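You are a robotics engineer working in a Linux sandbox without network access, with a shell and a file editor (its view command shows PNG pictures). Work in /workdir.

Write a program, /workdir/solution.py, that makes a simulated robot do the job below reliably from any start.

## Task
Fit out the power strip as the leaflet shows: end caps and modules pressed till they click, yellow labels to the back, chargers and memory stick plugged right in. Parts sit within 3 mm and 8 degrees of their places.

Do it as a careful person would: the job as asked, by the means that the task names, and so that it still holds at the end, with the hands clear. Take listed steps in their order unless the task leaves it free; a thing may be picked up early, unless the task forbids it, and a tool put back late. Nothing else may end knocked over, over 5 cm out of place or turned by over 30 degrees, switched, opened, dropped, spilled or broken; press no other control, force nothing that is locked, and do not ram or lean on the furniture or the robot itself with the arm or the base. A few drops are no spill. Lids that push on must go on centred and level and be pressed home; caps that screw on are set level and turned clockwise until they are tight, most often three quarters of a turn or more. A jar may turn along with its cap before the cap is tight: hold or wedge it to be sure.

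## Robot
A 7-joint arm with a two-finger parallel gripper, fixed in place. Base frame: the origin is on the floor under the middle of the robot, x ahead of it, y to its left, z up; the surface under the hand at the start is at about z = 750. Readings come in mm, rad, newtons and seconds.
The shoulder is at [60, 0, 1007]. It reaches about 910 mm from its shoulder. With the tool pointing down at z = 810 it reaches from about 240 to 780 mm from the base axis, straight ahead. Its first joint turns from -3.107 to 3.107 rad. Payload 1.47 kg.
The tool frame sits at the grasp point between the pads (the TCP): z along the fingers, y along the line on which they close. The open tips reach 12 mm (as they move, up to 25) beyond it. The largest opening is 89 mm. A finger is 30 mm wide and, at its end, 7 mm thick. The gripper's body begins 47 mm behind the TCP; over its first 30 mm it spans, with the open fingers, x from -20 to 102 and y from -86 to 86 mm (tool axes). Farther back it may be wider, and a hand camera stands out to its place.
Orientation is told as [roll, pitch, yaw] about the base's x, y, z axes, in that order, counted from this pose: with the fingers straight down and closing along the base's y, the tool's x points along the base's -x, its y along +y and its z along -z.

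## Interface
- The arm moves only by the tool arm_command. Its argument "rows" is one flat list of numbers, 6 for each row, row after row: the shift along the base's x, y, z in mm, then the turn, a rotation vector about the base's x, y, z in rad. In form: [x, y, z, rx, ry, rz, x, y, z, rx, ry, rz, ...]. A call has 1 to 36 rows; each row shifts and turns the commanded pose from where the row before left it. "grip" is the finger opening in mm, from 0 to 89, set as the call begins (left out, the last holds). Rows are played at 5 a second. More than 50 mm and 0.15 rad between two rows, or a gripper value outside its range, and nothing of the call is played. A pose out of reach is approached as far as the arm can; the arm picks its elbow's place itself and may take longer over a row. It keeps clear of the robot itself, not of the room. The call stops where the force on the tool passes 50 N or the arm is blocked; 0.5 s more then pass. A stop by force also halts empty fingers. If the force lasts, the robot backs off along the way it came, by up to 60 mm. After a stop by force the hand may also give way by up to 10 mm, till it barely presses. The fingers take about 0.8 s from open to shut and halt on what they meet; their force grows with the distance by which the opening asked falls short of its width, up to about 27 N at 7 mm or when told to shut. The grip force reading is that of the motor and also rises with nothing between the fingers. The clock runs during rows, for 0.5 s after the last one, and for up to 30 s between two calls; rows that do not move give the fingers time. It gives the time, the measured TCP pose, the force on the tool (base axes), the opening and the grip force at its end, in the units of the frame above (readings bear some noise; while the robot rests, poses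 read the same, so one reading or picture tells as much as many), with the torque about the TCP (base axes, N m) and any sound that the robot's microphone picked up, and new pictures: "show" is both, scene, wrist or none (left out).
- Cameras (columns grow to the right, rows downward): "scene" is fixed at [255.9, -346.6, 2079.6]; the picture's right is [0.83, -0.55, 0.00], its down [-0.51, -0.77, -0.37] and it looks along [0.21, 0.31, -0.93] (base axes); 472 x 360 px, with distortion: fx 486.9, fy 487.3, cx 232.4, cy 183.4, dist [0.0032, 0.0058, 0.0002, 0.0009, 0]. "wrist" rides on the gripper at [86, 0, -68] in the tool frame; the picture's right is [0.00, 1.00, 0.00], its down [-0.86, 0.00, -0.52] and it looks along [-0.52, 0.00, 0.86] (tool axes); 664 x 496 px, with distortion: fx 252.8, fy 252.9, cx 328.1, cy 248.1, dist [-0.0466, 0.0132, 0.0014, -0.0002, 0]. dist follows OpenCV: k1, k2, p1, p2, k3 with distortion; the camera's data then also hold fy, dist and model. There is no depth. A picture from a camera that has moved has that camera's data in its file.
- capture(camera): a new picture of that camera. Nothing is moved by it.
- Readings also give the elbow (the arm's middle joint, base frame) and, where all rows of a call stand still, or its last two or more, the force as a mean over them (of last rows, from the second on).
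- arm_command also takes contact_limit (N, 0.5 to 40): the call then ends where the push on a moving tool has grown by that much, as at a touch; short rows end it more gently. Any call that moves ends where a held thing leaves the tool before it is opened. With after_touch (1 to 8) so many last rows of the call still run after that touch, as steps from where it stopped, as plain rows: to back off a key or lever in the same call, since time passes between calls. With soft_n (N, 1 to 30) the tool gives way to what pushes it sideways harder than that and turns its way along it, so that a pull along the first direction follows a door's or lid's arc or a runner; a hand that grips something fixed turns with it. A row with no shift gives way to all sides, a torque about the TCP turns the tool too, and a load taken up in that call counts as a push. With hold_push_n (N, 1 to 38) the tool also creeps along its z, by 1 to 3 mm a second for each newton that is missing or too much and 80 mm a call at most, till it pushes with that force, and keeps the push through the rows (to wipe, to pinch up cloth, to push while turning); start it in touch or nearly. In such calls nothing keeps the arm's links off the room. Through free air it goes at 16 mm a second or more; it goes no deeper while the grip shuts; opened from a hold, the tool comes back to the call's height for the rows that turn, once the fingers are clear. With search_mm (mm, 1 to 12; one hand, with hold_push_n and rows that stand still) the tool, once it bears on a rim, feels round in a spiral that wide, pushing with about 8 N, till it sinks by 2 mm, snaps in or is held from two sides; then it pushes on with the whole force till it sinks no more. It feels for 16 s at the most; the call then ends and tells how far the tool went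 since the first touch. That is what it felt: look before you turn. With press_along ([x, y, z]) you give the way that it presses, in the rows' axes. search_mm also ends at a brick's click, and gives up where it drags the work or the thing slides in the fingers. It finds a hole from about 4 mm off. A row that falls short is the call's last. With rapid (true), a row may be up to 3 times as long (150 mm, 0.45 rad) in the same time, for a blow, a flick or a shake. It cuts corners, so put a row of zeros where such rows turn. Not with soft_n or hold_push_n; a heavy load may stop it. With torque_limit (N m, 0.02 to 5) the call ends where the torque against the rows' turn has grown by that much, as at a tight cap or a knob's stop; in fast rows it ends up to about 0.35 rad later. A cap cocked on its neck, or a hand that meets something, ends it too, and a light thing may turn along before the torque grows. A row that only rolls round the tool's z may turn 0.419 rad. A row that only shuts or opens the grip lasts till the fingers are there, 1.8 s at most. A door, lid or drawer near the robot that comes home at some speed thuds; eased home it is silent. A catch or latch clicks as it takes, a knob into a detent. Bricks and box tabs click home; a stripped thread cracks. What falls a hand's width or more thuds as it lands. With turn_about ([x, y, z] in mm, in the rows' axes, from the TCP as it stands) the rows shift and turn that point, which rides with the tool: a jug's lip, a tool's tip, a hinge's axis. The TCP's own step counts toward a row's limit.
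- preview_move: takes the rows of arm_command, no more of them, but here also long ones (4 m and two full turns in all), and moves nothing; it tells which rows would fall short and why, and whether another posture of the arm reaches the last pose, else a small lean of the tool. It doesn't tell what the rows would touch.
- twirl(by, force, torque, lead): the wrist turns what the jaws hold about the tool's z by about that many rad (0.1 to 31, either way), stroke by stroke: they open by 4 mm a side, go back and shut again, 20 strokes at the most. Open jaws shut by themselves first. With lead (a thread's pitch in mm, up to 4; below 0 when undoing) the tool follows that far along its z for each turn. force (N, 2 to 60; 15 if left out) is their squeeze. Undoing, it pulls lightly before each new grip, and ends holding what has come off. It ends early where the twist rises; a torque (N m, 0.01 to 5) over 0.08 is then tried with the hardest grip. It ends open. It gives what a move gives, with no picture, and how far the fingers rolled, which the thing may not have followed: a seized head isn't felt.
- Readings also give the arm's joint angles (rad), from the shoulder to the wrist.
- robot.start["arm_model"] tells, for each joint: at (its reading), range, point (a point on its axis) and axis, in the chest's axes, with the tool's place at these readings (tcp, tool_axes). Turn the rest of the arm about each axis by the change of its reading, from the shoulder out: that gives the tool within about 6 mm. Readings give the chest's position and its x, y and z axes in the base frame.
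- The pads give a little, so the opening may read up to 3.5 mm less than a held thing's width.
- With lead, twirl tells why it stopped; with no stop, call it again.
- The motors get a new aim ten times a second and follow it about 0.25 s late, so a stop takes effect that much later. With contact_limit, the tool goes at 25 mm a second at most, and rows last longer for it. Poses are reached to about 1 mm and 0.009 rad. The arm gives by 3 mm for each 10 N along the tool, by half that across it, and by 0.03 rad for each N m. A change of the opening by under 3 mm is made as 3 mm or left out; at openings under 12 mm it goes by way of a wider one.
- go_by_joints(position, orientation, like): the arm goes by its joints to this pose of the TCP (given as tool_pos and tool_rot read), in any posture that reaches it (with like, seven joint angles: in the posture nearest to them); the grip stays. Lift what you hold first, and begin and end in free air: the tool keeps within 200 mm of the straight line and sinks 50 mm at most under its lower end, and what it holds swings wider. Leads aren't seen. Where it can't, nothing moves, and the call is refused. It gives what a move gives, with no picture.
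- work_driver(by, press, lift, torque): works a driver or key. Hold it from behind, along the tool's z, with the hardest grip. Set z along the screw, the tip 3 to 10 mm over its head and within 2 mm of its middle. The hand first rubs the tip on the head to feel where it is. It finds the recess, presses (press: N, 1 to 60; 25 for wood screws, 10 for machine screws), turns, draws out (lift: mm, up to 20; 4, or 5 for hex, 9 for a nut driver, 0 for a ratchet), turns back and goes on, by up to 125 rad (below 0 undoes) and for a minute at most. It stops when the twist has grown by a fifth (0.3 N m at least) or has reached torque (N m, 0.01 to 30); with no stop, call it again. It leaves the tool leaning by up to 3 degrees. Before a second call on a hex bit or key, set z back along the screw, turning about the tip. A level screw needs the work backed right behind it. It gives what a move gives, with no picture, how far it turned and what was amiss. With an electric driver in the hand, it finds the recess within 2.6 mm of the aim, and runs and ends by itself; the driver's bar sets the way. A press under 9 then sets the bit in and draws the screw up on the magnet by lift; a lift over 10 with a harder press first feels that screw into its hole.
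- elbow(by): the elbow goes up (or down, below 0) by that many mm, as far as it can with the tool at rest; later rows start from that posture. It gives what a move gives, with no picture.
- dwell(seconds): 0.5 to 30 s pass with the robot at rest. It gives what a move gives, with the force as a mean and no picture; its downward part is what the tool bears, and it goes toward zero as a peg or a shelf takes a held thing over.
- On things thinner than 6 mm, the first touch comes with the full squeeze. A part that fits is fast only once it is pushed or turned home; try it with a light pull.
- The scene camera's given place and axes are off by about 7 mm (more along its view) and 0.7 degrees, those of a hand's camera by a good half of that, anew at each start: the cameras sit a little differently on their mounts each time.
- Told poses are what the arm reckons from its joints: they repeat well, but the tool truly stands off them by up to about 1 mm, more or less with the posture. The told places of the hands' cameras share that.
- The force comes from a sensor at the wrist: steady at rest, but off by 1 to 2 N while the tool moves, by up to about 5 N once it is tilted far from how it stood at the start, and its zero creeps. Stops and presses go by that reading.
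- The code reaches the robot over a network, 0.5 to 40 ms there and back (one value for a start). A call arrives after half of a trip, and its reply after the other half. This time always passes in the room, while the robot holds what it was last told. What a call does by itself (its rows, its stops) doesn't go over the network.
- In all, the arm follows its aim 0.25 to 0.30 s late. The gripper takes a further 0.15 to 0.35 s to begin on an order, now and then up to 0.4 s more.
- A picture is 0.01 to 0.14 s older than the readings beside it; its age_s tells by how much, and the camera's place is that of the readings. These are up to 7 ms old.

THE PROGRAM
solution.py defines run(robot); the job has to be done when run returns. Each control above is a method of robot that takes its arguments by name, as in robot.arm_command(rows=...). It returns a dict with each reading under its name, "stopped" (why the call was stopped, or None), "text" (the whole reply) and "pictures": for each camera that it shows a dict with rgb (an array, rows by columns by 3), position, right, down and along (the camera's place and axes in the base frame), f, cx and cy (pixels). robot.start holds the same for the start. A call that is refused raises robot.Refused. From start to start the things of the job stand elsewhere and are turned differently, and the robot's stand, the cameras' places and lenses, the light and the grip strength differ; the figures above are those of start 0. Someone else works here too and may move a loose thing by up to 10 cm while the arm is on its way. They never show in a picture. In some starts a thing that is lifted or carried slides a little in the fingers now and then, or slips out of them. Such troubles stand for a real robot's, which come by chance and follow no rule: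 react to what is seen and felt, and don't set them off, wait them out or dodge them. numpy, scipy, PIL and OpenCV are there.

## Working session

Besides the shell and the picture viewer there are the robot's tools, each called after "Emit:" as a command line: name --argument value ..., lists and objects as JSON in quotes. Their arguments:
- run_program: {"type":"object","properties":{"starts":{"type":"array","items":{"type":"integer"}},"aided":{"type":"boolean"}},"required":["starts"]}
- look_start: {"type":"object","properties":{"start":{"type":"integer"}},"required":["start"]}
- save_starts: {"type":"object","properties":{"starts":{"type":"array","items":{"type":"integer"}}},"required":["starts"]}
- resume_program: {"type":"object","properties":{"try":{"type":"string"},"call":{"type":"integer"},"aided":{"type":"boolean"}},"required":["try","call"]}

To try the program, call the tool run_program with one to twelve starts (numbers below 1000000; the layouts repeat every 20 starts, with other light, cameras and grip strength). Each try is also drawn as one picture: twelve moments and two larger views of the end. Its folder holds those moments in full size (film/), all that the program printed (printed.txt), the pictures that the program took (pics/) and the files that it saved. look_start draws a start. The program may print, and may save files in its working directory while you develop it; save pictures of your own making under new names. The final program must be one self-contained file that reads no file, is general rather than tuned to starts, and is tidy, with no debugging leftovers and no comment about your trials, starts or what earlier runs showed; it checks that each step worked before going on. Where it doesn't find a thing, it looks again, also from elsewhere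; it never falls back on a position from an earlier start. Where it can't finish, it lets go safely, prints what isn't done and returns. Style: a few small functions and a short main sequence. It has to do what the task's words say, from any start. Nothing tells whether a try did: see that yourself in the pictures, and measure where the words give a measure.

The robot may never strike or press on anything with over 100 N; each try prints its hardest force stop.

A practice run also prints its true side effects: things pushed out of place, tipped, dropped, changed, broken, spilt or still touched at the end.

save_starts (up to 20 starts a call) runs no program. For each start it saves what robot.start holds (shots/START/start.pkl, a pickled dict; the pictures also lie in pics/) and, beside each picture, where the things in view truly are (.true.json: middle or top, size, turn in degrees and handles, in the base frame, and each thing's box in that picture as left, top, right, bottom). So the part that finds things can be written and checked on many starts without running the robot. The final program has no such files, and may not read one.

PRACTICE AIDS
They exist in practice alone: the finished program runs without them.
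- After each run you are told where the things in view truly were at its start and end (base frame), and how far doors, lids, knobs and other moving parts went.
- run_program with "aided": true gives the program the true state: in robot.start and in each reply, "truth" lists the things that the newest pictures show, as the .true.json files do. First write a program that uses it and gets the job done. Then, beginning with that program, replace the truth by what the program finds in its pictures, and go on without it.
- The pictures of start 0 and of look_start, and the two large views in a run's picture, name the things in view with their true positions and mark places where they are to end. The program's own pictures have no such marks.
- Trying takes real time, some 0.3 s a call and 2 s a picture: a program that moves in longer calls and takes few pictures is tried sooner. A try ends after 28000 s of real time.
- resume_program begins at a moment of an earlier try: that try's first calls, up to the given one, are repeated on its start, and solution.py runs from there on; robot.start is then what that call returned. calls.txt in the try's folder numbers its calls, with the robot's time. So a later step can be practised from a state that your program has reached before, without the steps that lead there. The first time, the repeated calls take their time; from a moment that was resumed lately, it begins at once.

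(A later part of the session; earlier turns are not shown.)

View /tmp/seq244b.png

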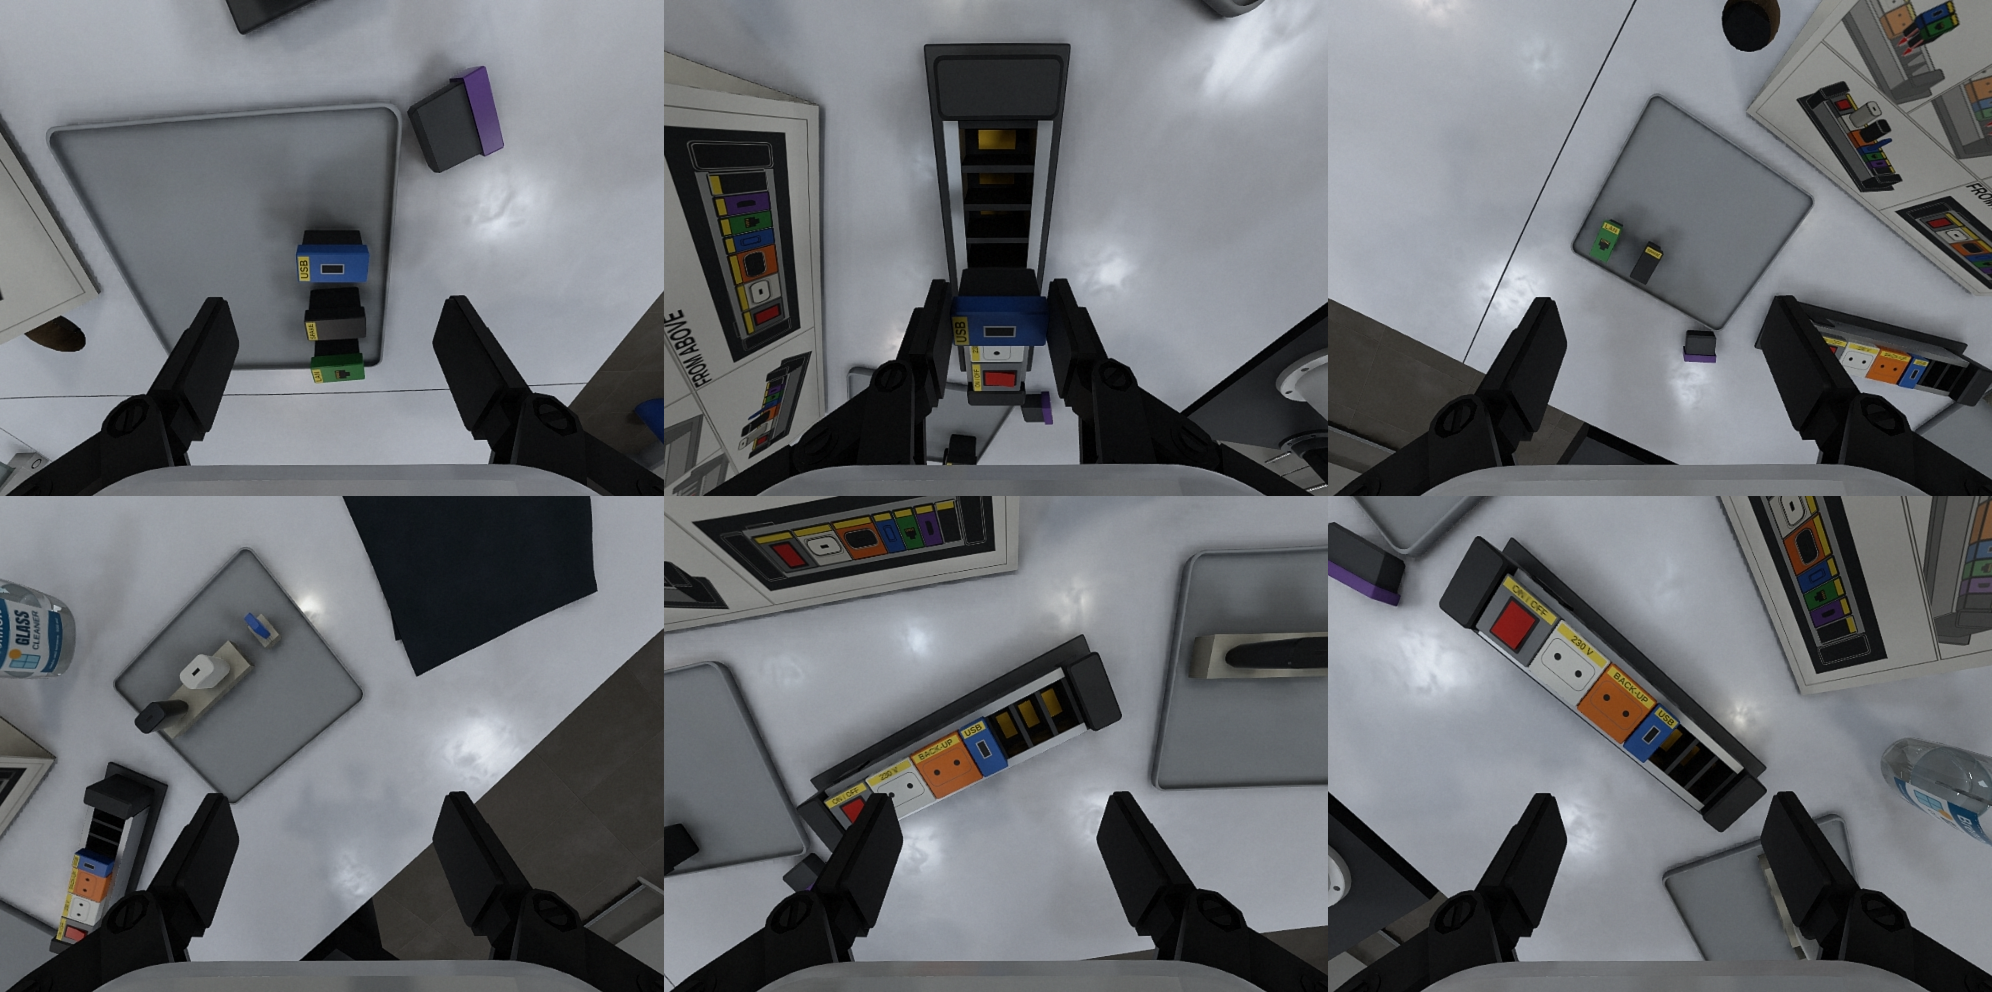

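Emit:
run_program --starts '[350,351,352,353,354,355,356,357,358,359]' --aided false

```text
start 350: the program ran to its end; ended at 573 s after 364 calls; force stops 0; side effects: none; picture: runs/035_start350/film.png
truly, at the start (base frame, mm): power strip middle [570.0, 110.0, 771.0], turned -90.0 degrees; end cap middle [543.0, -143.0, 776.0], turned -113.0 degrees; end cap middle [519.0, -225.0, 776.0], turned -96.0 degrees; switch module middle [635.0, 415.0, 773.0], turned -86.0 degrees; white socket module middle [635.0, 337.0, 773.0], turned -96.0 degrees; orange socket module middle [635.0, 493.0, 773.0], turned -81.0 degrees; usb module middle [550.0, 385.0, 773.0], turned -93.0 degrees; network module middle [550.0, 495.0, 773.0], turned -85.0 degrees; video module middle [450.0, 176.0, 760.0], turned -62.0 degrees; blank module middle [550.0, 440.0, 773.0], turned -88.0 degrees; white charger middle [611.0, -220.0, 791.0], turned -106.0 degrees; black charger middle [631.0, -153.0, 791.0], turned -106.0 degrees; memory stick middle [592.0, -289.0, 791.0], turned -106.0 degrees; parts tray middle [615.0, 415.0, 755.0], turned -90.0 degrees
truly, at the end (base frame, mm): power strip middle [570.0, 110.0, 771.0], turned -90.0 degrees; end cap middle [570.0, -21.0, 781.0], turned -90.0 degrees; end cap middle [570.0, 241.0, 781.0], turned -90.0 degrees; switch module middle [570.0, 202.0, 784.0], turned -90.0 degrees; white socket module middle [570.0, 157.0, 784.0], turned -90.0 degrees; orange socket module middle [570.0, 111.0, 784.0], turned -90.0 degrees; usb module middle [570.0, 76.0, 783.0], turned -89.0 degrees; network module middle [570.0, 53.0, 784.0], turned -90.0 degrees; video module middle [570.0, 29.0, 784.0], turned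 -90.0 degrees; blank module middle [570.0, 6.0, 785.0], turned -90.0 degrees; white charger middle [570.0, 157.0, 819.0], turned -90.0 degrees; black charger middle [570.0, 111.0, 819.0], turned -90.0 degrees; memory stick middle [570.0, 77.0, 819.0], turned -89.0 degrees; spray head middle [816.0, -136.0, 884.0], turned -71.0 degrees; leaflet middle [877.0, 167.0, 883.0], turned -100.0 degrees; spray bottle middle [814.0, -131.0, 850.0], turned -71.0 degrees
truly, parts that move: spray trigger turns from 0 (shut) to 19 (open) degrees: -0 at the start, -0 to -0 on the way, -0 at the end; spray nozzle turns from 0 (shut) to 90 (open) degrees: 0 at the start, 0 to 0 on the way, 0 at the end
The strip is fitted out.

start 351: the program ran to its end; ended at 1847 s after 998 calls; force stops 0; side effects: none; picture: runs/035_start351/film.png
truly, at the start (base frame, mm): power strip middle [547.0, 0.0, 771.0], turned 101.0 degrees; end cap middle [511.0, -244.0, 776.0], turned -101.0 degrees; end cap middle [505.0, -329.0, 776.0], turned -84.0 degrees; switch module middle [585.0, 315.0, 773.0], turned -86.0 degrees; white socket module middle [585.0, 237.0, 773.0], turned -96.0 degrees; orange socket module middle [585.0, 393.0, 773.0], turned -81.0 degrees; usb module middle [500.0, 285.0, 773.0], turned -93.0 degrees; network module middle [500.0, 395.0, 773.0], turned -85.0 degrees; video module middle [421.0, 242.0, 760.0], turned -174.0 degrees; blank module middle [500.0, 340.0, 773.0], turned -88.0 degrees; white charger middle [594.0, -306.0, 791.0], turned -94.0 degrees; black charger middle [599.0, -236.0, 791.0], turned -94.0 degrees; memory stick middle [589.0, -377.0, 791.0], turned -94.0 degrees; parts tray middle [565.0, 315.0, 755.0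], turned -90.0 degrees
truly, at the end (base frame, mm): power strip middle [546.0, 0.0, 771.0], turned 101.0 degrees; end cap middle [522.0, 129.0, 781.0], turned 101.0 degrees; end cap middle [571.0, -129.0, 781.0], turned 101.0 degrees; switch module middle [564.0, -91.0, 784.0], turned 101.0 degrees; white socket module middle [555.0, -46.0, 784.0], turned 101.0 degrees; orange socket module middle [546.0, -1.0, 784.0], turned 101.0 degrees; usb module middle [540.0, 33.0, 783.0], turned 101.0 degrees; network module middle [536.0, 56.0, 784.0], turned 101.0 degrees; video module middle [532.0, 79.0, 784.0], turned 101.0 degrees; blank module middle [527.0, 102.0, 785.0], turned 101.0 degrees; white charger middle [555.0, -46.0, 819.0], turned 101.0 degrees; black charger middle [547.0, -1.0, 819.0], turned -79.0 degrees; memory stick middle [540.0, 33.0, 818.0], turned 101.0 degrees; leaflet middle [799.0, 73.0, 883.0], turned -89.0 degrees; spray head middle [766.0, -236.0, 884.0], turned -71.0 degrees; parts tray middle [565.0, 315.0, 755.0], turned -90.0 degrees
right end cap: it slipped out of the fingers; looking again
right end cap: it slipped out of the fingers; looking again
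right end cap: it slipped out of the fingers; looking again
right end cap: the arm fell short of a pose; looking again
right end cap: it won't go in; looking again
right end cap: it won't go in; looking again
black charger: it slipped out of the fingers; looking again
black charger: it slipped out of the fingers; looking again
The strip is fitted out.

start 352: the program ran to its end; ended at 644 s after 398 calls; force stops 0; side effects: none; picture: runs/035_start352/film.png
truly, at the start (base frame, mm): power strip middle [546.0, 53.0, 771.0], turned -109.0 degrees; end cap middle [502.0, -218.0, 776.0], turned -94.0 degrees; end cap middle [506.0, -303.0, 776.0], turned -77.0 degrees; switch module middle [576.0, 352.0, 773.0], turned -85.0 degrees; white socket module middle [577.0, 274.0, 773.0], turned -95.0 degrees; orange socket module middle [575.0, 430.0, 773.0], turned -80.0 degrees; usb module middle [491.0, 321.0, 773.0], turned -92.0 degrees; network module middle [490.0, 431.0, 773.0], turned -84.0 degrees; video module middle [493.0, 284.0, 764.0], turned 89.0 degrees; blank module middle [490.0, 376.0, 773.0], turned -87.0 degrees; white charger middle [592.0, -268.0, 791.0], turned -87.0 degrees; black charger middle [588.0, -198.0, 791.0], turned -87.0 degrees; memory stick middle [596.0, -340.0, 791.0], turned -87.0 degrees; parts tray middle [556.0, 352.0, 755.0], turned -89.0 degrees
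truly, at the end (base frame, mm): power strip middle [546.0, 53.0, 771.0], turned -109.0 degrees; end cap middle [504.0, -71.0, 781.0], turned -109.0 degrees; end cap middle [588.0, 177.0, 781.0], turned -109.0 degrees; switch module middle [575.0, 140.0, 784.0], turned -109.0 degrees; white socket module middle [561.0, 97.0, 784.0], turned -109.0 degrees; orange socket module middle [546.0, 54.0, 784.0], turned -109.0 degrees; usb module middle [535.0, 21.0, 783.0], turned -108.0 degrees; network module middle [528.0, -1.0, 784.0], turned -109.0 degrees; video module middle [520.0, -23.0, 784.0], turned -109.0 degrees; blank module middle [513.0, -45.0, 784.0], turned -109.0 degrees; white charger middle [561.0, 97.0, 819.0], turned -109.0 degrees; black charger middle [546.0, 54.0, 819.0], turned -109.0 degrees; memory stick middle [535.0, 21.0, 818.0], turned -109.0 degrees; spray head middle [766.0, -186.0, 884.0], turned -71.0 degrees; spray trigger middle [776.0, -215.0, 960.0], turned to -0.0 degrees (shut 0.0, open 19.0); leaflet middle [803.0, 161.0, 883.0], turned -87.0 degrees
truly, parts that move: spray trigger turns from 0 (shut) to 19 (open) degrees: -0 at the start, -0 to -0 on the way, -0 at the end; spray nozzle turns from 0 (shut) to 90 (open) degrees: 0 at the start, 0 to 0 on the way, 0 at the end
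video module: the hand met something on its way; looking again
The strip is fitted out.

start 353: the program ran to its end; ended at 510 s after 327 calls; force stops 0; side effects: none; picture: runs/035_start353/film.png
truly, at the start (base frame, mm): power strip middle [570.0, 10.0, 771.0], turned -90.0 degrees; end cap middle [508.0, -278.0, 776.0], turned -85.0 degrees; end cap middle [526.0, -361.0, 776.0], turned -68.0 degrees; switch module middle [635.0, 315.0, 773.0], turned -86.0 degrees; white socket module middle [635.0, 237.0, 773.0], turned -96.0 degrees; orange socket module middle [635.0, 393.0, 773.0], turned -81.0 degrees; usb module middle [550.0, 285.0, 773.0], turned -93.0 degrees; network module middle [550.0, 395.0, 773.0], turned -85.0 degrees; video module middle [550.0, 232.0, 773.0], turned -98.0 degrees; blank module middle [550.0, 340.0, 773.0], turned -88.0 degrees; white charger middle [605.0, -313.0, 791.0], turned -78.0 degrees; black charger middle [589.0, -245.0, 791.0], turned -78.0 degrees; memory stick middle [620.0, -383.0, 791.0], turned -78.0 degrees; spray head middle [816.0, -236.0, 884.0], turned -71.0 degrees; parts tray middle [580.0, -319.0, 763.0], turned -78.0 degrees; spray trigger middle [826.0, -265.0, 960.0], turned to -0.0 degrees (shut 0.0, open 19.0)
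truly, at the end (base frame, mm): power strip middle [570.0, 10.0, 771.0], turned -90.0 degrees; end cap middle [570.0, 141.0, 781.0], turned -90.0 degrees; end cap middle [570.0, -121.0, 781.0], turned -90.0 degrees; switch module middle [570.0, 102.0, 784.0], turned -90.0 degrees; white socket module middle [570.0, 56.0, 784.0], turned -90.0 degrees; orange socket module middle [570.0, 11.0, 784.0], turned -90.0 degrees; usb module middle [570.0, -24.0, 783.0], turned -89.0 degrees; network module middle [570.0, -47.0, 785.0], turned -90.0 degrees; video module middle [570.0, -70.0, 784.0], turned -90.0 degrees; blank module middle [570.0, -94.0, 783.0], turned -90.0 degrees; white charger middle [570.0, 56.0, 819.0], turned -90.0 degrees; black charger middle [570.0, 11.0, 819.0], turned -90.0 degrees; memory stick middle [570.0, -24.0, 818.0], turned -89.0 degrees; spray head middle [816.0, -236.0, 884.0], turned -71.0 degrees; leaflet middle [881.0, 62.0, 883.0], turned -93.0 degrees; spray bottle middle [814.0, -231.0, 850.0], turned -71.0 degrees
truly, parts that move: spray trigger turns from 0 (shut) to 19 (open) degrees: -0 at the start, -0 to -0 on the way, -0 at the end
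The strip is fitted out.

start 354: the program ran to its end; ended at 709 s after 430 calls; force stops 0; side effects: none; picture: runs/035_start354/film.png
truly, at the start (base frame, mm): power strip middle [570.0, 60.0, 771.0], turned -90.0 degrees; end cap middle [507.0, -211.0, 776.0], turned -91.0 degrees; end cap middle [515.0, -296.0, 776.0], turned -74.0 degrees; switch module middle [635.0, 365.0, 773.0], turned -86.0 degrees; white socket module middle [635.0, 287.0, 773.0], turned -96.0 degrees; orange socket module middle [635.0, 443.0, 773.0], turned -81.0 degrees; usb module middle [550.0, 335.0, 773.0], turned -93.0 degrees; network module middle [550.0, 445.0, 773.0], turned -85.0 degrees; video module middle [431.0, 311.0, 760.0], turned 160.0 degrees; blank module middle [550.0, 390.0, 773.0], turned -88.0 degrees; white charger middle [599.0, -257.0, 791.0], turned -84.0 degrees; black charger middle [592.0, -187.0, 791.0], turned -84.0 degrees; memory stick middle [606.0, -329.0, 791.0], turned -84.0 degrees; parts tray middle [615.0, 365.0, 755.0], turned -90.0 degrees
truly, at the end (base frame, mm): power strip middle [570.0, 60.0, 771.0], turned -90.0 degrees; end cap middle [570.0, 191.0, 781.0], turned -90.0 degrees; end cap middle [570.0, -71.0, 781.0], turned -90.0 degrees; switch module middle [570.0, 152.0, 784.0], turned -90.0 degrees; white socket module middle [570.0, 107.0, 784.0], turned -90.0 degrees; orange socket module middle [570.0, 61.0, 784.0], turned -90.0 degrees; usb module middle [570.0, 26.0, 783.0], turned -90.0 degrees; network module middle [570.0, 3.0, 784.0], turned -90.0 degrees; video module middle [570.0, -21.0, 785.0], turned -90.0 degrees; blank module middle [570.0, -44.0, 783.0], turned -90.0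 degrees; white charger middle [570.0, 107.0, 819.0], turned -90.0 degrees; black charger middle [570.0, 60.0, 819.0], turned -90.0 degrees; memory stick middle [570.0, 26.0, 818.0], turned -90.0 degrees; spray head middle [816.0, -186.0, 884.0], turned -71.0 degrees; spray trigger middle [826.0, -215.0, 960.0], turned to -0.0 degrees (shut 0.0, open 19.0); spray bottle middle [814.0, -181.0, 850.0], turned -71.0 degrees
truly, parts that move: spray trigger turns from 0 (shut) to 19 (open) degrees: -0 at the start, -0 to -0 on the way, -0 at the end; spray nozzle turns from 0 (shut) to 90 (open) degrees: 0 at the start, 0 to 0 on the way, 0 at the end
video module: it slipped out of the fingers; looking again
video module: it slipped out of the fingers; looking again
The strip is fitted out.

start 355: the program ran to its end; ended at 564 s after 361 calls; force stops 0; side effects: none; picture: runs/035_start355/film.png
truly, at the start (base frame, mm): power strip middle [533.0, 16.0, 771.0], turned -112.0 degrees; end cap middle [497.0, -284.0, 776.0], turned -84.0 degrees; end cap middle [516.0, -367.0, 776.0], turned -67.0 degrees; switch module middle [585.0, 315.0, 773.0], turned -86.0 degrees; white socket module middle [585.0, 237.0, 773.0], turned -96.0 degrees; orange socket module middle [585.0, 393.0, 773.0], turned -81.0 degrees; usb module middle [500.0, 285.0, 773.0], turned -93.0 degrees; network module middle [500.0, 395.0, 773.0], turned -85.0 degrees; video module middle [404.0, 260.0, 760.0], turned 44.0 degrees; blank module middle [500.0, 340.0, 773.0], turned -88.0 degrees; white charger middle [594.0, -318.0, 791.0], turned -77.0 degrees; black charger middle [579.0, -250.0, 791.0], turned -77.0 degrees; memory stick middle [610.0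, -388.0, 791.0], turned -77.0 degrees; parts tray middle [565.0, 315.0, 755.0], turned -90.0 degrees
truly, at the end (base frame, mm): power strip middle [531.0, 16.0, 771.0], turned -112.0 degrees; end cap middle [481.0, -105.0, 781.0], turned -113.0 degrees; end cap middle [581.0, 137.0, 781.0], turned -112.0 degrees; switch module middle [567.0, 102.0, 784.0], turned -113.0 degrees; white socket module middle [549.0, 59.0, 784.0], turned -112.0 degrees; orange socket module middle [532.0, 17.0, 784.0], turned -113.0 degrees; usb module middle [519.0, -15.0, 783.0], turned -113.0 degrees; network module middle [510.0, -37.0, 784.0], turned -113.0 degrees; video module middle [501.0, -58.0, 784.0], turned -112.0 degrees; blank module middle [492.0, -80.0, 784.0], turned -112.0 degrees; white charger middle [549.0, 59.0, 819.0], turned -112.0 degrees; black charger middle [532.0, 17.0, 819.0], turned -113.0 degrees; memory stick middle [519.0, -16.0, 818.0], turned -113.0 degrees; spray head middle [766.0, -236.0, 884.0], turned -71.0 degrees; leaflet middle [819.0, 87.0, 883.0], turned -95.0 degrees; spray trigger middle [776.0, -265.0, 960.0], turned to -0.0 degrees (shut 0.0, open 19.0)
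truly, parts that move: spray trigger turns from 0 (shut) to 19 (open) degrees: -0 at the start, -0 to -0 on the way, -0 at the end
The strip is fitted out.

start 356: the program ran to its end; ended at 635 s after 386 calls; force stops 0; side effects: none; picture: runs/035_start356/film.png
truly, at the start (base frame, mm): power strip middle [620.0, -40.0, 771.0], turned -90.0 degrees; end cap middle [599.0, -330.0, 776.0], turned -104.0 degrees; end cap middle [588.0, -414.0, 776.0], turned -87.0 degrees; switch module middle [685.0, 265.0, 773.0], turned -86.0 degrees; white socket module middle [685.0, 187.0, 773.0], turned -96.0 degrees; orange socket module middle [685.0, 343.0, 773.0], turned -81.0 degrees; usb module middle [600.0, 235.0, 773.0], turned -93.0 degrees; network module middle [600.0, 345.0, 773.0], turned -85.0 degrees; video module middle [535.0, 78.0, 760.0], turned 5.0 degrees; blank module middle [600.0, 290.0, 773.0], turned -88.0 degrees; white charger middle [678.0, -396.0, 791.0], turned -97.0 degrees; black charger middle [687.0, -326.0, 791.0], turned -97.0 degrees; memory stick middle [669.0, -467.0, 791.0], turned -97.0 degrees; parts tray middle [665.0, 265.0, 755.0], turned -90.0 degrees
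truly, at the end (base frame, mm): power strip middle [620.0, -40.0, 771.0], turned -90.0 degrees; end cap middle [620.0, 91.0, 781.0], turned -90.0 degrees; end cap middle [620.0, -171.0, 781.0], turned -90.0 degrees; switch module middle [620.0, 52.0, 784.0], turned -90.0 degrees; white socket module middle [620.0, 7.0, 784.0], turned -90.0 degrees; orange socket module middle [620.0, -39.0, 784.0], turned -90.0 degrees; usb module middle [620.0, -74.0, 783.0], turned -90.0 degrees; network module middle [620.0, -97.0, 784.0], turned -90.0 degrees; video module middle [620.0, -120.0, 784.0], turned -90.0 degrees; blank module middle [621.0, -144.0, 783.0], turned -90.0 degrees; white charger middle [620.0, 7.0, 819.0], turned -90.0 degrees; black charger middle [620.0, -39.0, 819.0], turned -90.0 degrees; memory stick middle [620.0, -73.0, 818.0], turned 89.0 degrees; spray head middle [866.0, -286.0, 884.0], turned -71.0 degrees; spray trigger middle [876.0, -315.0, 960.0], turned to -0.0 degrees (shut 0.0, open 19.0); leaflet middle [911.0, 43.0, 883.0], turned -84.0 degrees
truly, parts that move: spray trigger turns from 0 (shut) to 19 (open) degrees: -0 at the start, -0 to -0 on the way, -0 at the end; spray nozzle turns from 0 (shut) to 90 (open) degrees: 0 at the start, 0 to 0 on the way, 0 at the end
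The strip is fitted out.

start 357: the program ran to its end; ended at 576 s after 358 calls; force stops 0; side effects: none; picture: runs/035_start357/film.png
truly, at the start (base frame, mm): power strip middle [520.0, 60.0, 771.0], turned -90.0 degrees; end cap middle [479.0, -230.0, 776.0], turned -86.0 degrees; end cap middle [495.0, -313.0, 776.0], turned -69.0 degrees; switch module middle [585.0, 365.0, 773.0], turned -86.0 degrees; white socket module middle [585.0, 287.0, 773.0], turned -96.0 degrees; orange socket module middle [585.0, 443.0, 773.0], turned -81.0 degrees; usb module middle [500.0, 335.0, 773.0], turned -93.0 degrees; network module middle [500.0, 445.0, 773.0], turned -85.0 degrees; video module middle [389.0, 301.0, 760.0], turned 154.0 degrees; blank module middle [500.0, 390.0, 773.0], turned -88.0 degrees; white charger middle [575.0, -267.0, 791.0], turned -79.0 degrees; black charger middle [561.0, -198.0, 791.0], turned -79.0 degrees; memory stick middle [588.0, -338.0, 791.0], turned -79.0 degrees
truly, at the end (base frame, mm): power strip middle [519.0, 60.0, 771.0], turned -90.0 degrees; end cap middle [518.0, -71.0, 781.0], turned -90.0 degrees; end cap middle [520.0, 191.0, 781.0], turned -90.0 degrees; switch module middle [520.0, 152.0, 784.0], turned -90.0 degrees; white socket module middle [519.0, 106.0, 784.0], turned -90.0 degrees; orange socket module middle [519.0, 61.0, 784.0], turned -90.0 degrees; usb module middle [519.0, 26.0, 783.0], turned -90.0 degrees; network module middle [519.0, 3.0, 784.0], turned -90.0 degrees; video module middle [519.0, -21.0, 784.0], turned -90.0 degrees; blank module middle [519.0, -44.0, 783.0], turned -90.0 degrees; white charger middle [519.0, 106.0, 819.0], turned -90.0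 degrees; black charger middle [519.0, 61.0, 819.0], turned -90.0 degrees; memory stick middle [519.0, 26.0, 818.0], turned -90.0 degrees; spray head middle [766.0, -186.0, 884.0], turned -71.0 degrees; leaflet middle [814.0, 109.0, 883.0], turned -92.0 degrees; spray bottle middle [764.0, -181.0, 850.0], turned -71.0 degrees
The strip is fitted out.

start 358: the program ran to its end; ended at 512 s after 329 calls; force stops 0; side effects: none; picture: runs/035_start358/film.png
truly, at the start (base frame, mm): power strip middle [520.0, 60.0, 771.0], turned -90.0 degrees; end cap middle [463.0, -228.0, 776.0], turned -101.0 degrees; end cap middle [458.0, -313.0, 776.0], turned -84.0 degrees; switch module middle [578.0, 385.0, 773.0], turned -85.0 degrees; white socket module middle [580.0, 307.0, 773.0], turned -95.0 degrees; orange socket module middle [576.0, 463.0, 773.0], turned -80.0 degrees; usb module middle [494.0, 353.0, 773.0], turned -92.0 degrees; network module middle [491.0, 463.0, 773.0], turned -84.0 degrees; video module middle [495.0, 300.0, 773.0], turned -97.0 degrees; blank module middle [492.0, 408.0, 773.0], turned -87.0 degrees; white charger middle [546.0, -288.0, 791.0], turned -94.0 degrees; black charger middle [551.0, -218.0, 791.0], turned -94.0 degrees; memory stick middle [542.0, -360.0, 791.0], turned -94.0 degrees; leaflet middle [780.0, 120.0, 883.0], turned -90.0 degrees; parts tray middle [558.0, 385.0, 755.0], turned -89.0 degrees; spray head middle [766.0, -186.0, 884.0], turned -71.0 degrees
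truly, at the end (base frame, mm): power strip middle [519.0, 60.0, 771.0], turned -90.0 degrees; end cap middle [520.0, 191.0, 781.0], turned -90.0 degrees; end cap middle [519.0, -71.0, 781.0], turned -90.0 degrees; switch module middle [520.0, 152.0, 784.0], turned -90.0 degrees; white socket module middle [520.0, 106.0, 784.0], turned -90.0 degrees; orange socket module middle [519.0, 61.0, 784.0], turned -90.0 degrees; usb module middle [520.0, 26.0, 783.0], turned -89.0 degrees; network module middle [520.0, 3.0, 784.0], turned -90.0 degrees; video module middle [520.0, -20.0, 784.0], turned -90.0 degrees; blank module middle [520.0, -44.0, 784.0], turned -90.0 degrees; white charger middle [520.0, 106.0, 819.0], turned -90.0 degrees; black charger middle [519.0, 61.0, 819.0], turned -90.0 degrees; memory stick middle [520.0, 26.0, 818.0], turned -90.0 degrees; spray head middle [766.0, -186.0, 884.0], turned -71.0 degrees; leaflet middle [780.0, 120.0, 883.0], turned -90.0 degrees; spray bottle middle [764.0, -181.0, 850.0], turned -71.0 degrees
The strip is fitted out.

start 359: the program ran to its end; ended at 712 s after 437 calls; force stops 0; side effects: none; picture: runs/035_start359/film.png
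truly, at the start (base frame, mm): power strip middle [520.0, 60.0, 771.0], turned -90.0 degrees; end cap middle [513.0, -228.0, 776.0], turned -108.0 degrees; end cap middle [497.0, -312.0, 776.0], turned -91.0 degrees; switch module middle [585.0, 365.0, 773.0], turned -86.0 degrees; white socket module middle [585.0, 287.0, 773.0], turned -96.0 degrees; orange socket module middle [585.0, 443.0, 773.0], turned -81.0 degrees; usb module middle [500.0, 335.0, 773.0], turned -93.0 degrees; network module middle [500.0, 445.0, 773.0], turned -85.0 degrees; video module middle [428.0, 305.0, 760.0], turned -52.0 degrees; blank module middle [500.0, 390.0, 773.0], turned -88.0 degrees; white charger middle [588.0, -298.0, 791.0], turned -101.0 degrees; black charger middle [601.0, -229.0, 791.0], turned -101.0 degrees; memory stick middle [575.0, -369.0, 791.0], turned -101.0 degrees; spray head middle [766.0, -186.0, 884.0], turned -71.0 degrees
truly, at the end (base frame, mm): power strip middle [520.0, 60.0, 771.0], turned -90.0 degrees; end cap middle [520.0, 191.0, 781.0], turned -90.0 degrees; end cap middle [519.0, -71.0, 781.0], turned -90.0 degrees; switch module middle [520.0, 152.0, 784.0], turned -90.0 degrees; white socket module middle [520.0, 107.0, 784.0], turned -90.0 degrees; orange socket module middle [520.0, 61.0, 784.0], turned -90.0 degrees; usb module middle [520.0, 26.0, 784.0], turned -90.0 degrees; network module middle [520.0, 3.0, 784.0], turned -90.0 degrees; video module middle [520.0, -21.0, 785.0], turned -90.0 degrees; blank module middle [520.0, -44.0, 784.0], turned -90.0 degrees; white charger middle [520.0, 106.0, 819.0], turned -90.0 degrees; black charger middle [520.0, 61.0, 819.0], turned -90.0 degrees; memory stick middle [520.0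, 26.0, 818.0], turned -90.0 degrees; spray head middle [766.0, -186.0, 884.0], turned -71.0 degrees; leaflet middle [811.0, 114.0, 883.0], turned -96.0 degrees; spray bottle middle [764.0, -181.0, 850.0], turned -71.0 degrees
truly, parts that move: spray trigger turns from 0 (shut) to 19 (open) degrees: -0 at the start, -0 to -0 on the way, -0 at the end
video module: the fingers met something beside it; looking again
video module: it slipped out of the fingers; looking again
The strip is fitted out.
```

View /workdir/runs/035_start351/film.png

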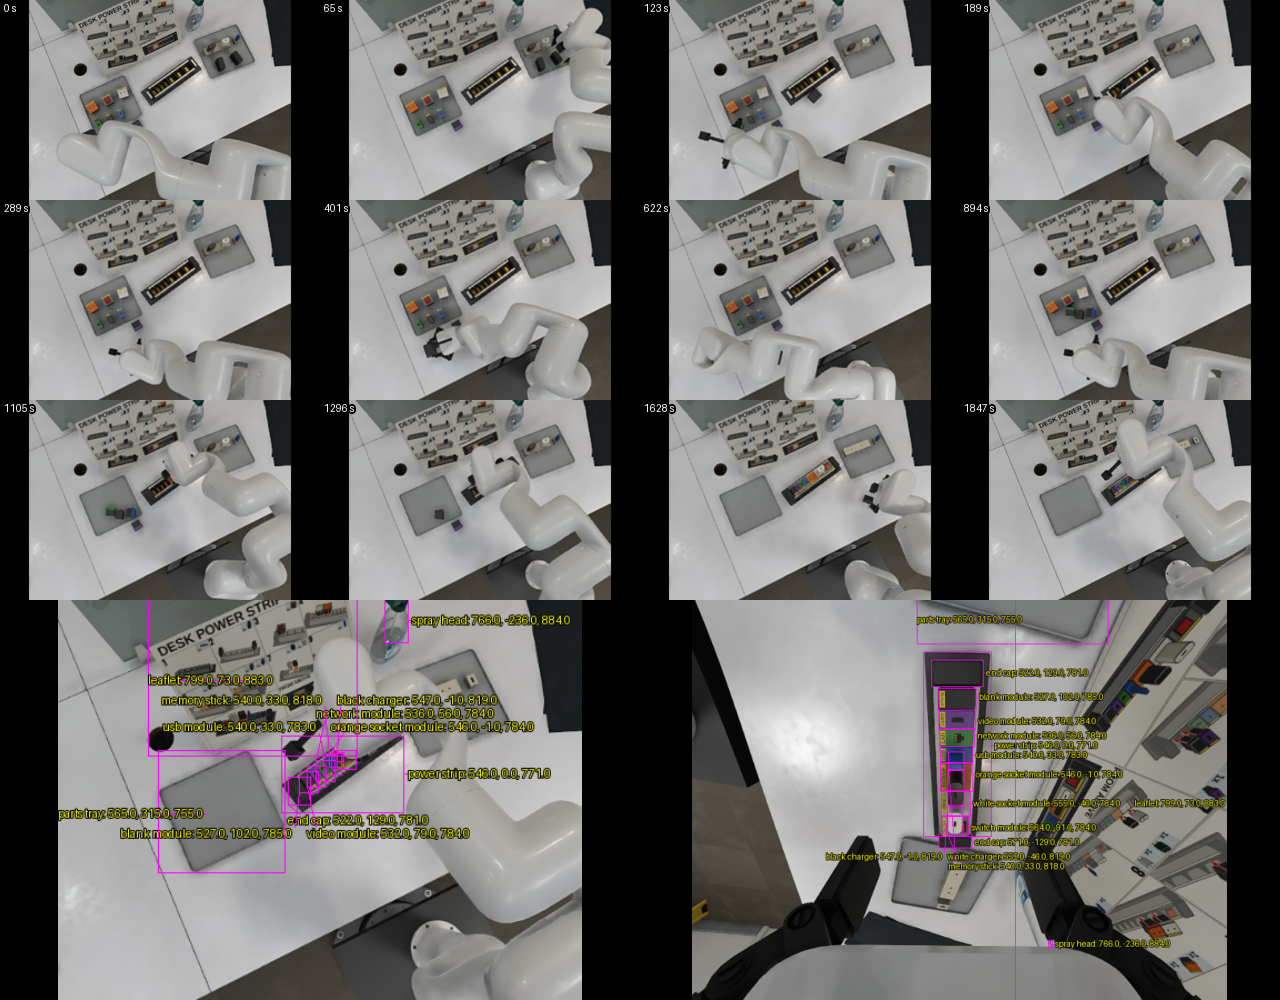

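```bash
cd /workdir && cat src/f_plan.py; sed -n 95,225p src/b_shapes.py
```

```text
# ---------------------------------------------------------------- choosing a grasp

SLACK = 10      # how much wider than a part the fingers open


@dataclass
class Grasp:
    tool: np.ndarray    # the tool's pose in the part's frame
    width: float
    cost: float


@cache
def hand_points(width):
    """Points throughout the hand, in the tool frame, as its fingers open from this width by SLACK."""
    shut, opened = finger_blocks(width), finger_blocks(width + SLACK)
    fingers = [np.vstack([a.corners, b.corners]) for a, b in zip(shut, opened)]
    body = [[(-20, -86, -77), (102, 86, -47)], [(-50, -50, -250), (50, 50, -77)]]
    points = []
    for corners, spacing in [(box, 6) for box in fingers] + list(zip(body, (13, 35))):
        ends = zip(np.min(corners, axis=0), np.max(corners, axis=0))
        points += product(*(np.linspace(low, high, int((high - low) / spacing) + 2) for low, high in ends))
    return np.array(points)


def side_of(solid, axes):
    """A solid's width along the tool's y, and the tool's x and z of each square mm of its side."""
    low, high = solid.corners.min(0), solid.corners.max(0)
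    side = product(*([(a + b) / 2] if abs(across) > 0.5 else np.arange(a + 0.5, b)
                     for a, b, across in zip(low, high, axes[:3, 1])))
    x, _, z = (np.array(list(side)) @ axes[:3, :3]).T
    return round(abs(axes[:3, 1]) @ (high - low)), x, z


@cache
def grasps(shape):
    """Ways to pinch a part's head, or a stout foot: best across y, else across x, at worst from end to end.

    Much pad on the part, near its middle, costs least.
    """
    found, stout = [], np.ptp(shape.solids[1].corners, axis=0).min() > 10
    spins = [(0, Z * 0), (0, Z * PI), (1, Z * PI / 2), (1, -Z * PI / 2), (3, X * PI / 2), (3, -X * PI / 2)]
    for (base_cost, spin), lean in product(spins, np.radians(range(-180, 180, 10))):
        axes, endwise = turn(spin) @ turn(Y * lean) @ DOWNWARD, spin[0] != 0
        sides = [side_of(solid, axes) for solid in shape.solids[:1 + (stout and not endwise)]]
        middle, extent = shape.middle @ axes[:3, :3], shape.corners @ axes[:3, :3]
        depths = (1.5, 2.5, 5, 9) if endwise else (6, 9, 13, 16, 20, 25)
        for (width, x, z), depth, offset in product(sides, depths, range(-18, 19, 3)):
            centre, tip = x.mean() + offset, depth + (middle[2] if endwise else z.min() - 0.5)
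            area = np.sum((abs(x - centre) < 14.5) & (z < tip))
            if endwise:
                width, fits = round(np.ptp(extent[:, 1])), abs(offset) < 13
            else:
                fits = x is sides[0][1] or not np.any((abs(sides[0][1] - centre) < 18) & (sides[0][2] < tip + 3))
            if fits and area > 30 and tip - extent[:, 2].min() < 55:
                cost = base_cost + 0.015 * abs(centre - middle[0]) - 0.7 * np.log(min(area, 350)) + 0.005 * depth
                found.append(Grasp(axes @ shift([centre, middle[1], tip - tip_reach(width)]), width, cost))
    return found


def pose_cost(tool, width, relief, most_lean, sunk=0):
    """What speaks against holding the hand like this; infinite if it can't be done."""
    lean = np.arccos(np.clip(-tool[2, 2], -1, 1))
    if lean > most_lean or not reachable(tool):
        return np.inf
    room = relief.room(tool, hand_points(width))
    outreach = np.linalg.norm((place(tool, -150 * Z) - SHOULDER)[:2])
    return (1.5 * lean + 3 * (lean > 1.1) + 2 * abs(tool[2, 1]) + 0.05 * wrist_twist(tool)
            + 0.004 * max(0, outreach - 650) + np.select([room < 0.5 - sunk, room < 0.5], [np.inf, 0.8], 0))


def goals(bench, part):
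    """What may come next for a part, best first: poses, whether they are its seat, how far the hand may lean.

    One that has fallen is laid on bare table with its head to the robot, and tipped over from there.
    """
    shape, upright = part.shape, part.pose[2, 2] > 0.9
    if part.plug and (upright or part.staged):
        yield [bench.seat(part) @ turn(Z * spin) for spin in (0, PI)], True, 0.8
    elif upright:
        yield [bench.seat(part)], True, 0.2
    if upright and part.plug:
        return
    rest = shape.nearest_rest(part.pose)
    head = rest[:3, 2] if abs(rest[2, 2]) < 0.5 else -rest[:3, 0] * np.sign(rest[:3, 0] @ part.middle)
    rest = turn(Z * (PI - np.arctan2(head[1], head[0]))) @ rest
    places = [shift(spot) @ turn(Z * (bearing(spot) + askew))
              for spot, askew in product(bench.work_spots(part)[:10], (0, 0.6, -0.6))]
    if shape is STICK and abs(rest[2, 1]) > 0.7:
        rolled = [shape.grounded(turn(X * roll) @ rest) for roll in (0.85, -0.85)]
        yield [spot @ pose for spot, pose in product(places[:6], rolled)], False, 0.6
    if part.staged and part.pose[2, 2] < (-0.9 if part.plug else 0.9):
        tipped = shape.nearest_rest(turn(Y * PI / 2) @ rest)
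        yield [spot @ tipped for spot in places], False, 0.8
    elsewhere = [spot for spot in places if not part.staged or np.linalg.norm(spot[:3, 3] - part.middle) > 30]
    yield [spot @ rest for spot in elsewhere], False, 0.6


def picks(bench, part):
    """The grasps in which a part can be taken as it lies, each with its cost."""
    floor = min(place(part.pose, part.shape.corners)[:, 2].min() + 0.5, TABLE + 5)
    around, snags = bench.relief(floor, 3, part), [Relief(tips, 0, 3) for tips in part.snags]
    most_lean = 1.25 if part.staged else 0.8
    for grasp in grasps(part.shape):
        tool, points = part.pose @ grasp.tool, hand_points(grasp.width)
        cost = grasp.cost + pose_cost(tool, grasp.width, around, most_lean)
        if cost < np.inf:
            may_meet_tray = not part.staged and place(tool, points)[:, 2].min() < TABLE + 12
            yield cost + 0.5 * may_meet_tray + 4 * sum(snag.room(tool, points) < 0 for snag in snags), grasp


def plan(bench, part):
    """A grasp that suits both the part as it lies and its next goal; the goal; whether that is its seat."""
    options, table = list(picks(bench, part)), bench.relief(TABLE + 1, 4 if part.plug else 2, part)
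    for poses, is_seat, most_lean in goals(bench, part):
        least, sunk = np.inf, part.mouth - part.seat - 8 if is_seat else 0
        for (rank, goal), (cost, grasp) in product(enumerate(poses), options):
            cost += 0.3 * rank
            if cost < least:
                cost += pose_cost(goal @ grasp.tool, grasp.width, table, most_lean, sunk)
            if cost < least:
                least, choice = cost, (grasp, goal, is_seat)
        if least < np.inf:
            return choice
    raise Trouble('there is no way to take hold of it')


        return ~np.any([s.hides(points, eye) for s in self.solids], axis=0)

    def edges_seen(self, eye):
        """How well each edge sample shows: sharp edges in sight, and blunt ones where they make the outline."""
        facing = np.einsum('nij,nj->ni', self.sides, unit(eye - self.points))
        marked = ((self.sides[:, 0] * self.sides[:, 1]).sum(1) < 0.3) | (facing.prod(1) < 0)
        return self.unhidden(self.points, eye) * marked * np.clip(2.5 * facing.max(1), 0, 1)

    def spots_seen(self, eye):
        """How squarely each face sample shows."""
        return self.unhidden(self.spots, eye) * np.maximum((self.normals * unit(eye - self.spots)).sum(1), 0) ** 2

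    @cached_property
    def sight_tables(self):
        """The same for each of the SIGHTS."""
        return [np.array([seen(self.middle + 300 * sight) for sight in self.SIGHTS], np.float32)
                for seen in (self.edges_seen, self.spots_seen)]

    def among(self, solids):
        """The same shape, partly hidden by other solids."""
        shape = copy(self)
        shape.solids = self.solids + solids
        return shape

    def grounded(self, pose):
        """This attitude on the plane z = 0, with its middle over the origin."""
        return shift(-np.r_[place(pose, self.middle)[:2], place(pose, self.corners)[:, 2].min()]) @ pose

    def laid(self, down):
        return self.grounded(turn(Rotation.align_vectors([-Z], [down])[0].as_rotvec()))

    @cached_property
    def rests(self):
        """The ways it can rest on a table, upright first."""
        hull = Solid(self.corners)
        return [self.laid(hull.planes[np.argmax(hull.planes[:, :3] @ down / hull.depth(self.middle)), :3])
                for down in (-Z, X, -X, Y, -Y, Z)]

    @cached_property
    def leans(self):
        """Ways to lean on something, between those."""
        return [self.laid(down) for down in product((-1, 0, 1), repeat=3) if np.count_nonzero(down) > 1]

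    def upended(self, pose):
        """The pose with the head's two ends swapped."""
        centre = self.solids[0].corners.mean(0)
        return pose @ shift(centre) @ turn(X * PI) @ shift(-centre)

    def nearest_rest(self, pose):
        """The rest, turned about the vertical, that comes nearest to this attitude."""
        rest = max(self.rests, key=lambda rest: rest[2, :3] @ pose[2, :3])
        spin = pose[:2, :3] @ rest[:2, :3].T
        return turn(Z * np.arctan2(spin[1, 0] - spin[0, 1], spin.trace())) @ rest


def overlap(shape, pose, other, other_pose):
    """How deep a shape sinks into another."""
    local = inverse(other_pose) @ pose
    return max(other.depth(place(local, [shape.middle, *shape.points])),
               shape.depth(place(inverse(local), other.points)))


def module_shape(width, colour, marks=()):
    half, foot = width / 2 - 0.1, width / 2 - 2.5
    stem = [(sx * (foot - inset), sy * (20 - inset), z)
            for sx, sy, (inset, z) in product((-1, 1), (-1, 1), ((1.7, 0), (0, 2), (0, 28)))]
    return Shape([block((-half, half), (-22.4, 22.4), (27.2, 38.8), colour), Solid(stem, 'dark'),
                  mark((1.8 - half, half - 1.8), (14.2, 21.1), 38.8, 'yellow'), *marks])


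def charger_shape(colour, *marks):
    pins = [block((x - 1.7, x + 1.7), (-1.7, 1.7), (0, 19.3), 'metal') for x in (-9.5, 9.5)]
    return Shape([rounded(17.8, 9.9, 6.5, (19.3, 68.7), colour), *pins, *marks])


DIVIDERS = (-114.8, -69.25, -23.7, 21.95, 45.15, 68.35, 91.6, 114.8)
BAYS = [(left + right) / 2 for left, right in zip(DIVIDERS, DIVIDERS[1:])]
STRIP = ([block((-154.7, 154.7), (-42.3, 42.3), (0, 6), 'dark')]
         + [block((-116.8, 116.8), (20.6 * s, 28.8 * s), (6, 41.8), 'light', True) for s in (-1, 1)]
         + [block((126.2 * s, 135.5 * s), (-19.4, 19.4), (6, 38.6), 'light', True) for s in (-1, 1)]
         + [block((x - 2.2, x + 2.2), (-20.6, 20.6), (6, 41.8), 'dark', True) for x in DIVIDERS]
         + [block((x - 6, x + 6), (-12, 12), (6, 12.9), 'yellow', True) for x in BAYS])
CAP = Shape([rounded(12.8, 28.7, 2.5, (0, 44.6), 'charcoal', 2),
             block((-6.5, 6.5), (-20.6, 20.6), (-0.15, 0.5), 'black')])
STICK = Shape([rounded(4.4, 8.9, 2.5, (12.2, 54.7), 'blue'), block((-2.2, 2.2), (-6, 6), (0, 12.2), 'metal')])


@dataclass(eq=False)
class Part:
    name: str
    shape: Shape
    along: float        # its place along the strip
    seat: float         # height of its lowest point over the table when home
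    mouth: float        # the same when it just begins to enter
    stand: float = 3    # the same when it stands ready, in a tray or holder
    pose: np.ndarray = None
    pressed: bool = False   # heard or felt to be home
    staged: bool = False    # set down on bare table, ready to be tipped over
    snags: tuple = ()       # where the fingertips met something on their way to it
    earlier: tuple = ()     # views of the table from before it was last picked up

    @property
    def plug(self):
        """Plugs can't stand by themselves."""
        return self.stand > 3

    @property
    def middle(self):
        return place(self.pose, self.shape.middle)


def leaflet():
    """The parts in the leaflet's order."""
    def module(name, bay, width, colour, *marks):
        return Part(name, module_shape(width, colour, marks), BAYS[bay], 14, 42)

    return [Part('left end cap', CAP, -130.7, 8, 38),
            Part('right end cap', CAP, 130.7, 8, 38),
            module('switch module', 0, 45, 'grey', mark((-9, 9), (-16, 10), 41, 'red')),
            module('white socket module', 1, 45, 'light'),
            module('orange socket module', 2, 45, 'orange'),
            module('usb module', 3, 22.5, 'blue', mark((-2.7, 2.7), (-6.3, 6.3), 38.8, 'dark')),
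            module('network module', 4, 22.5, 'green'),
            module('video module', 5, 22.5, 'purple'),
            module('blank module', 6, 22.5, 'dark'),
            Part('white charger', charger_shape('light', mark((-4.4, 4.4), (-1.6, 1.6), 68.7, 'dark')),
                 BAYS[1], 34, 53, 7),
            Part('black charger', charger_shape('dim'), BAYS[2], 34, 53, 7),
            Part('memory stick', STICK, BAYS[3], 41, 53, 14)]
```

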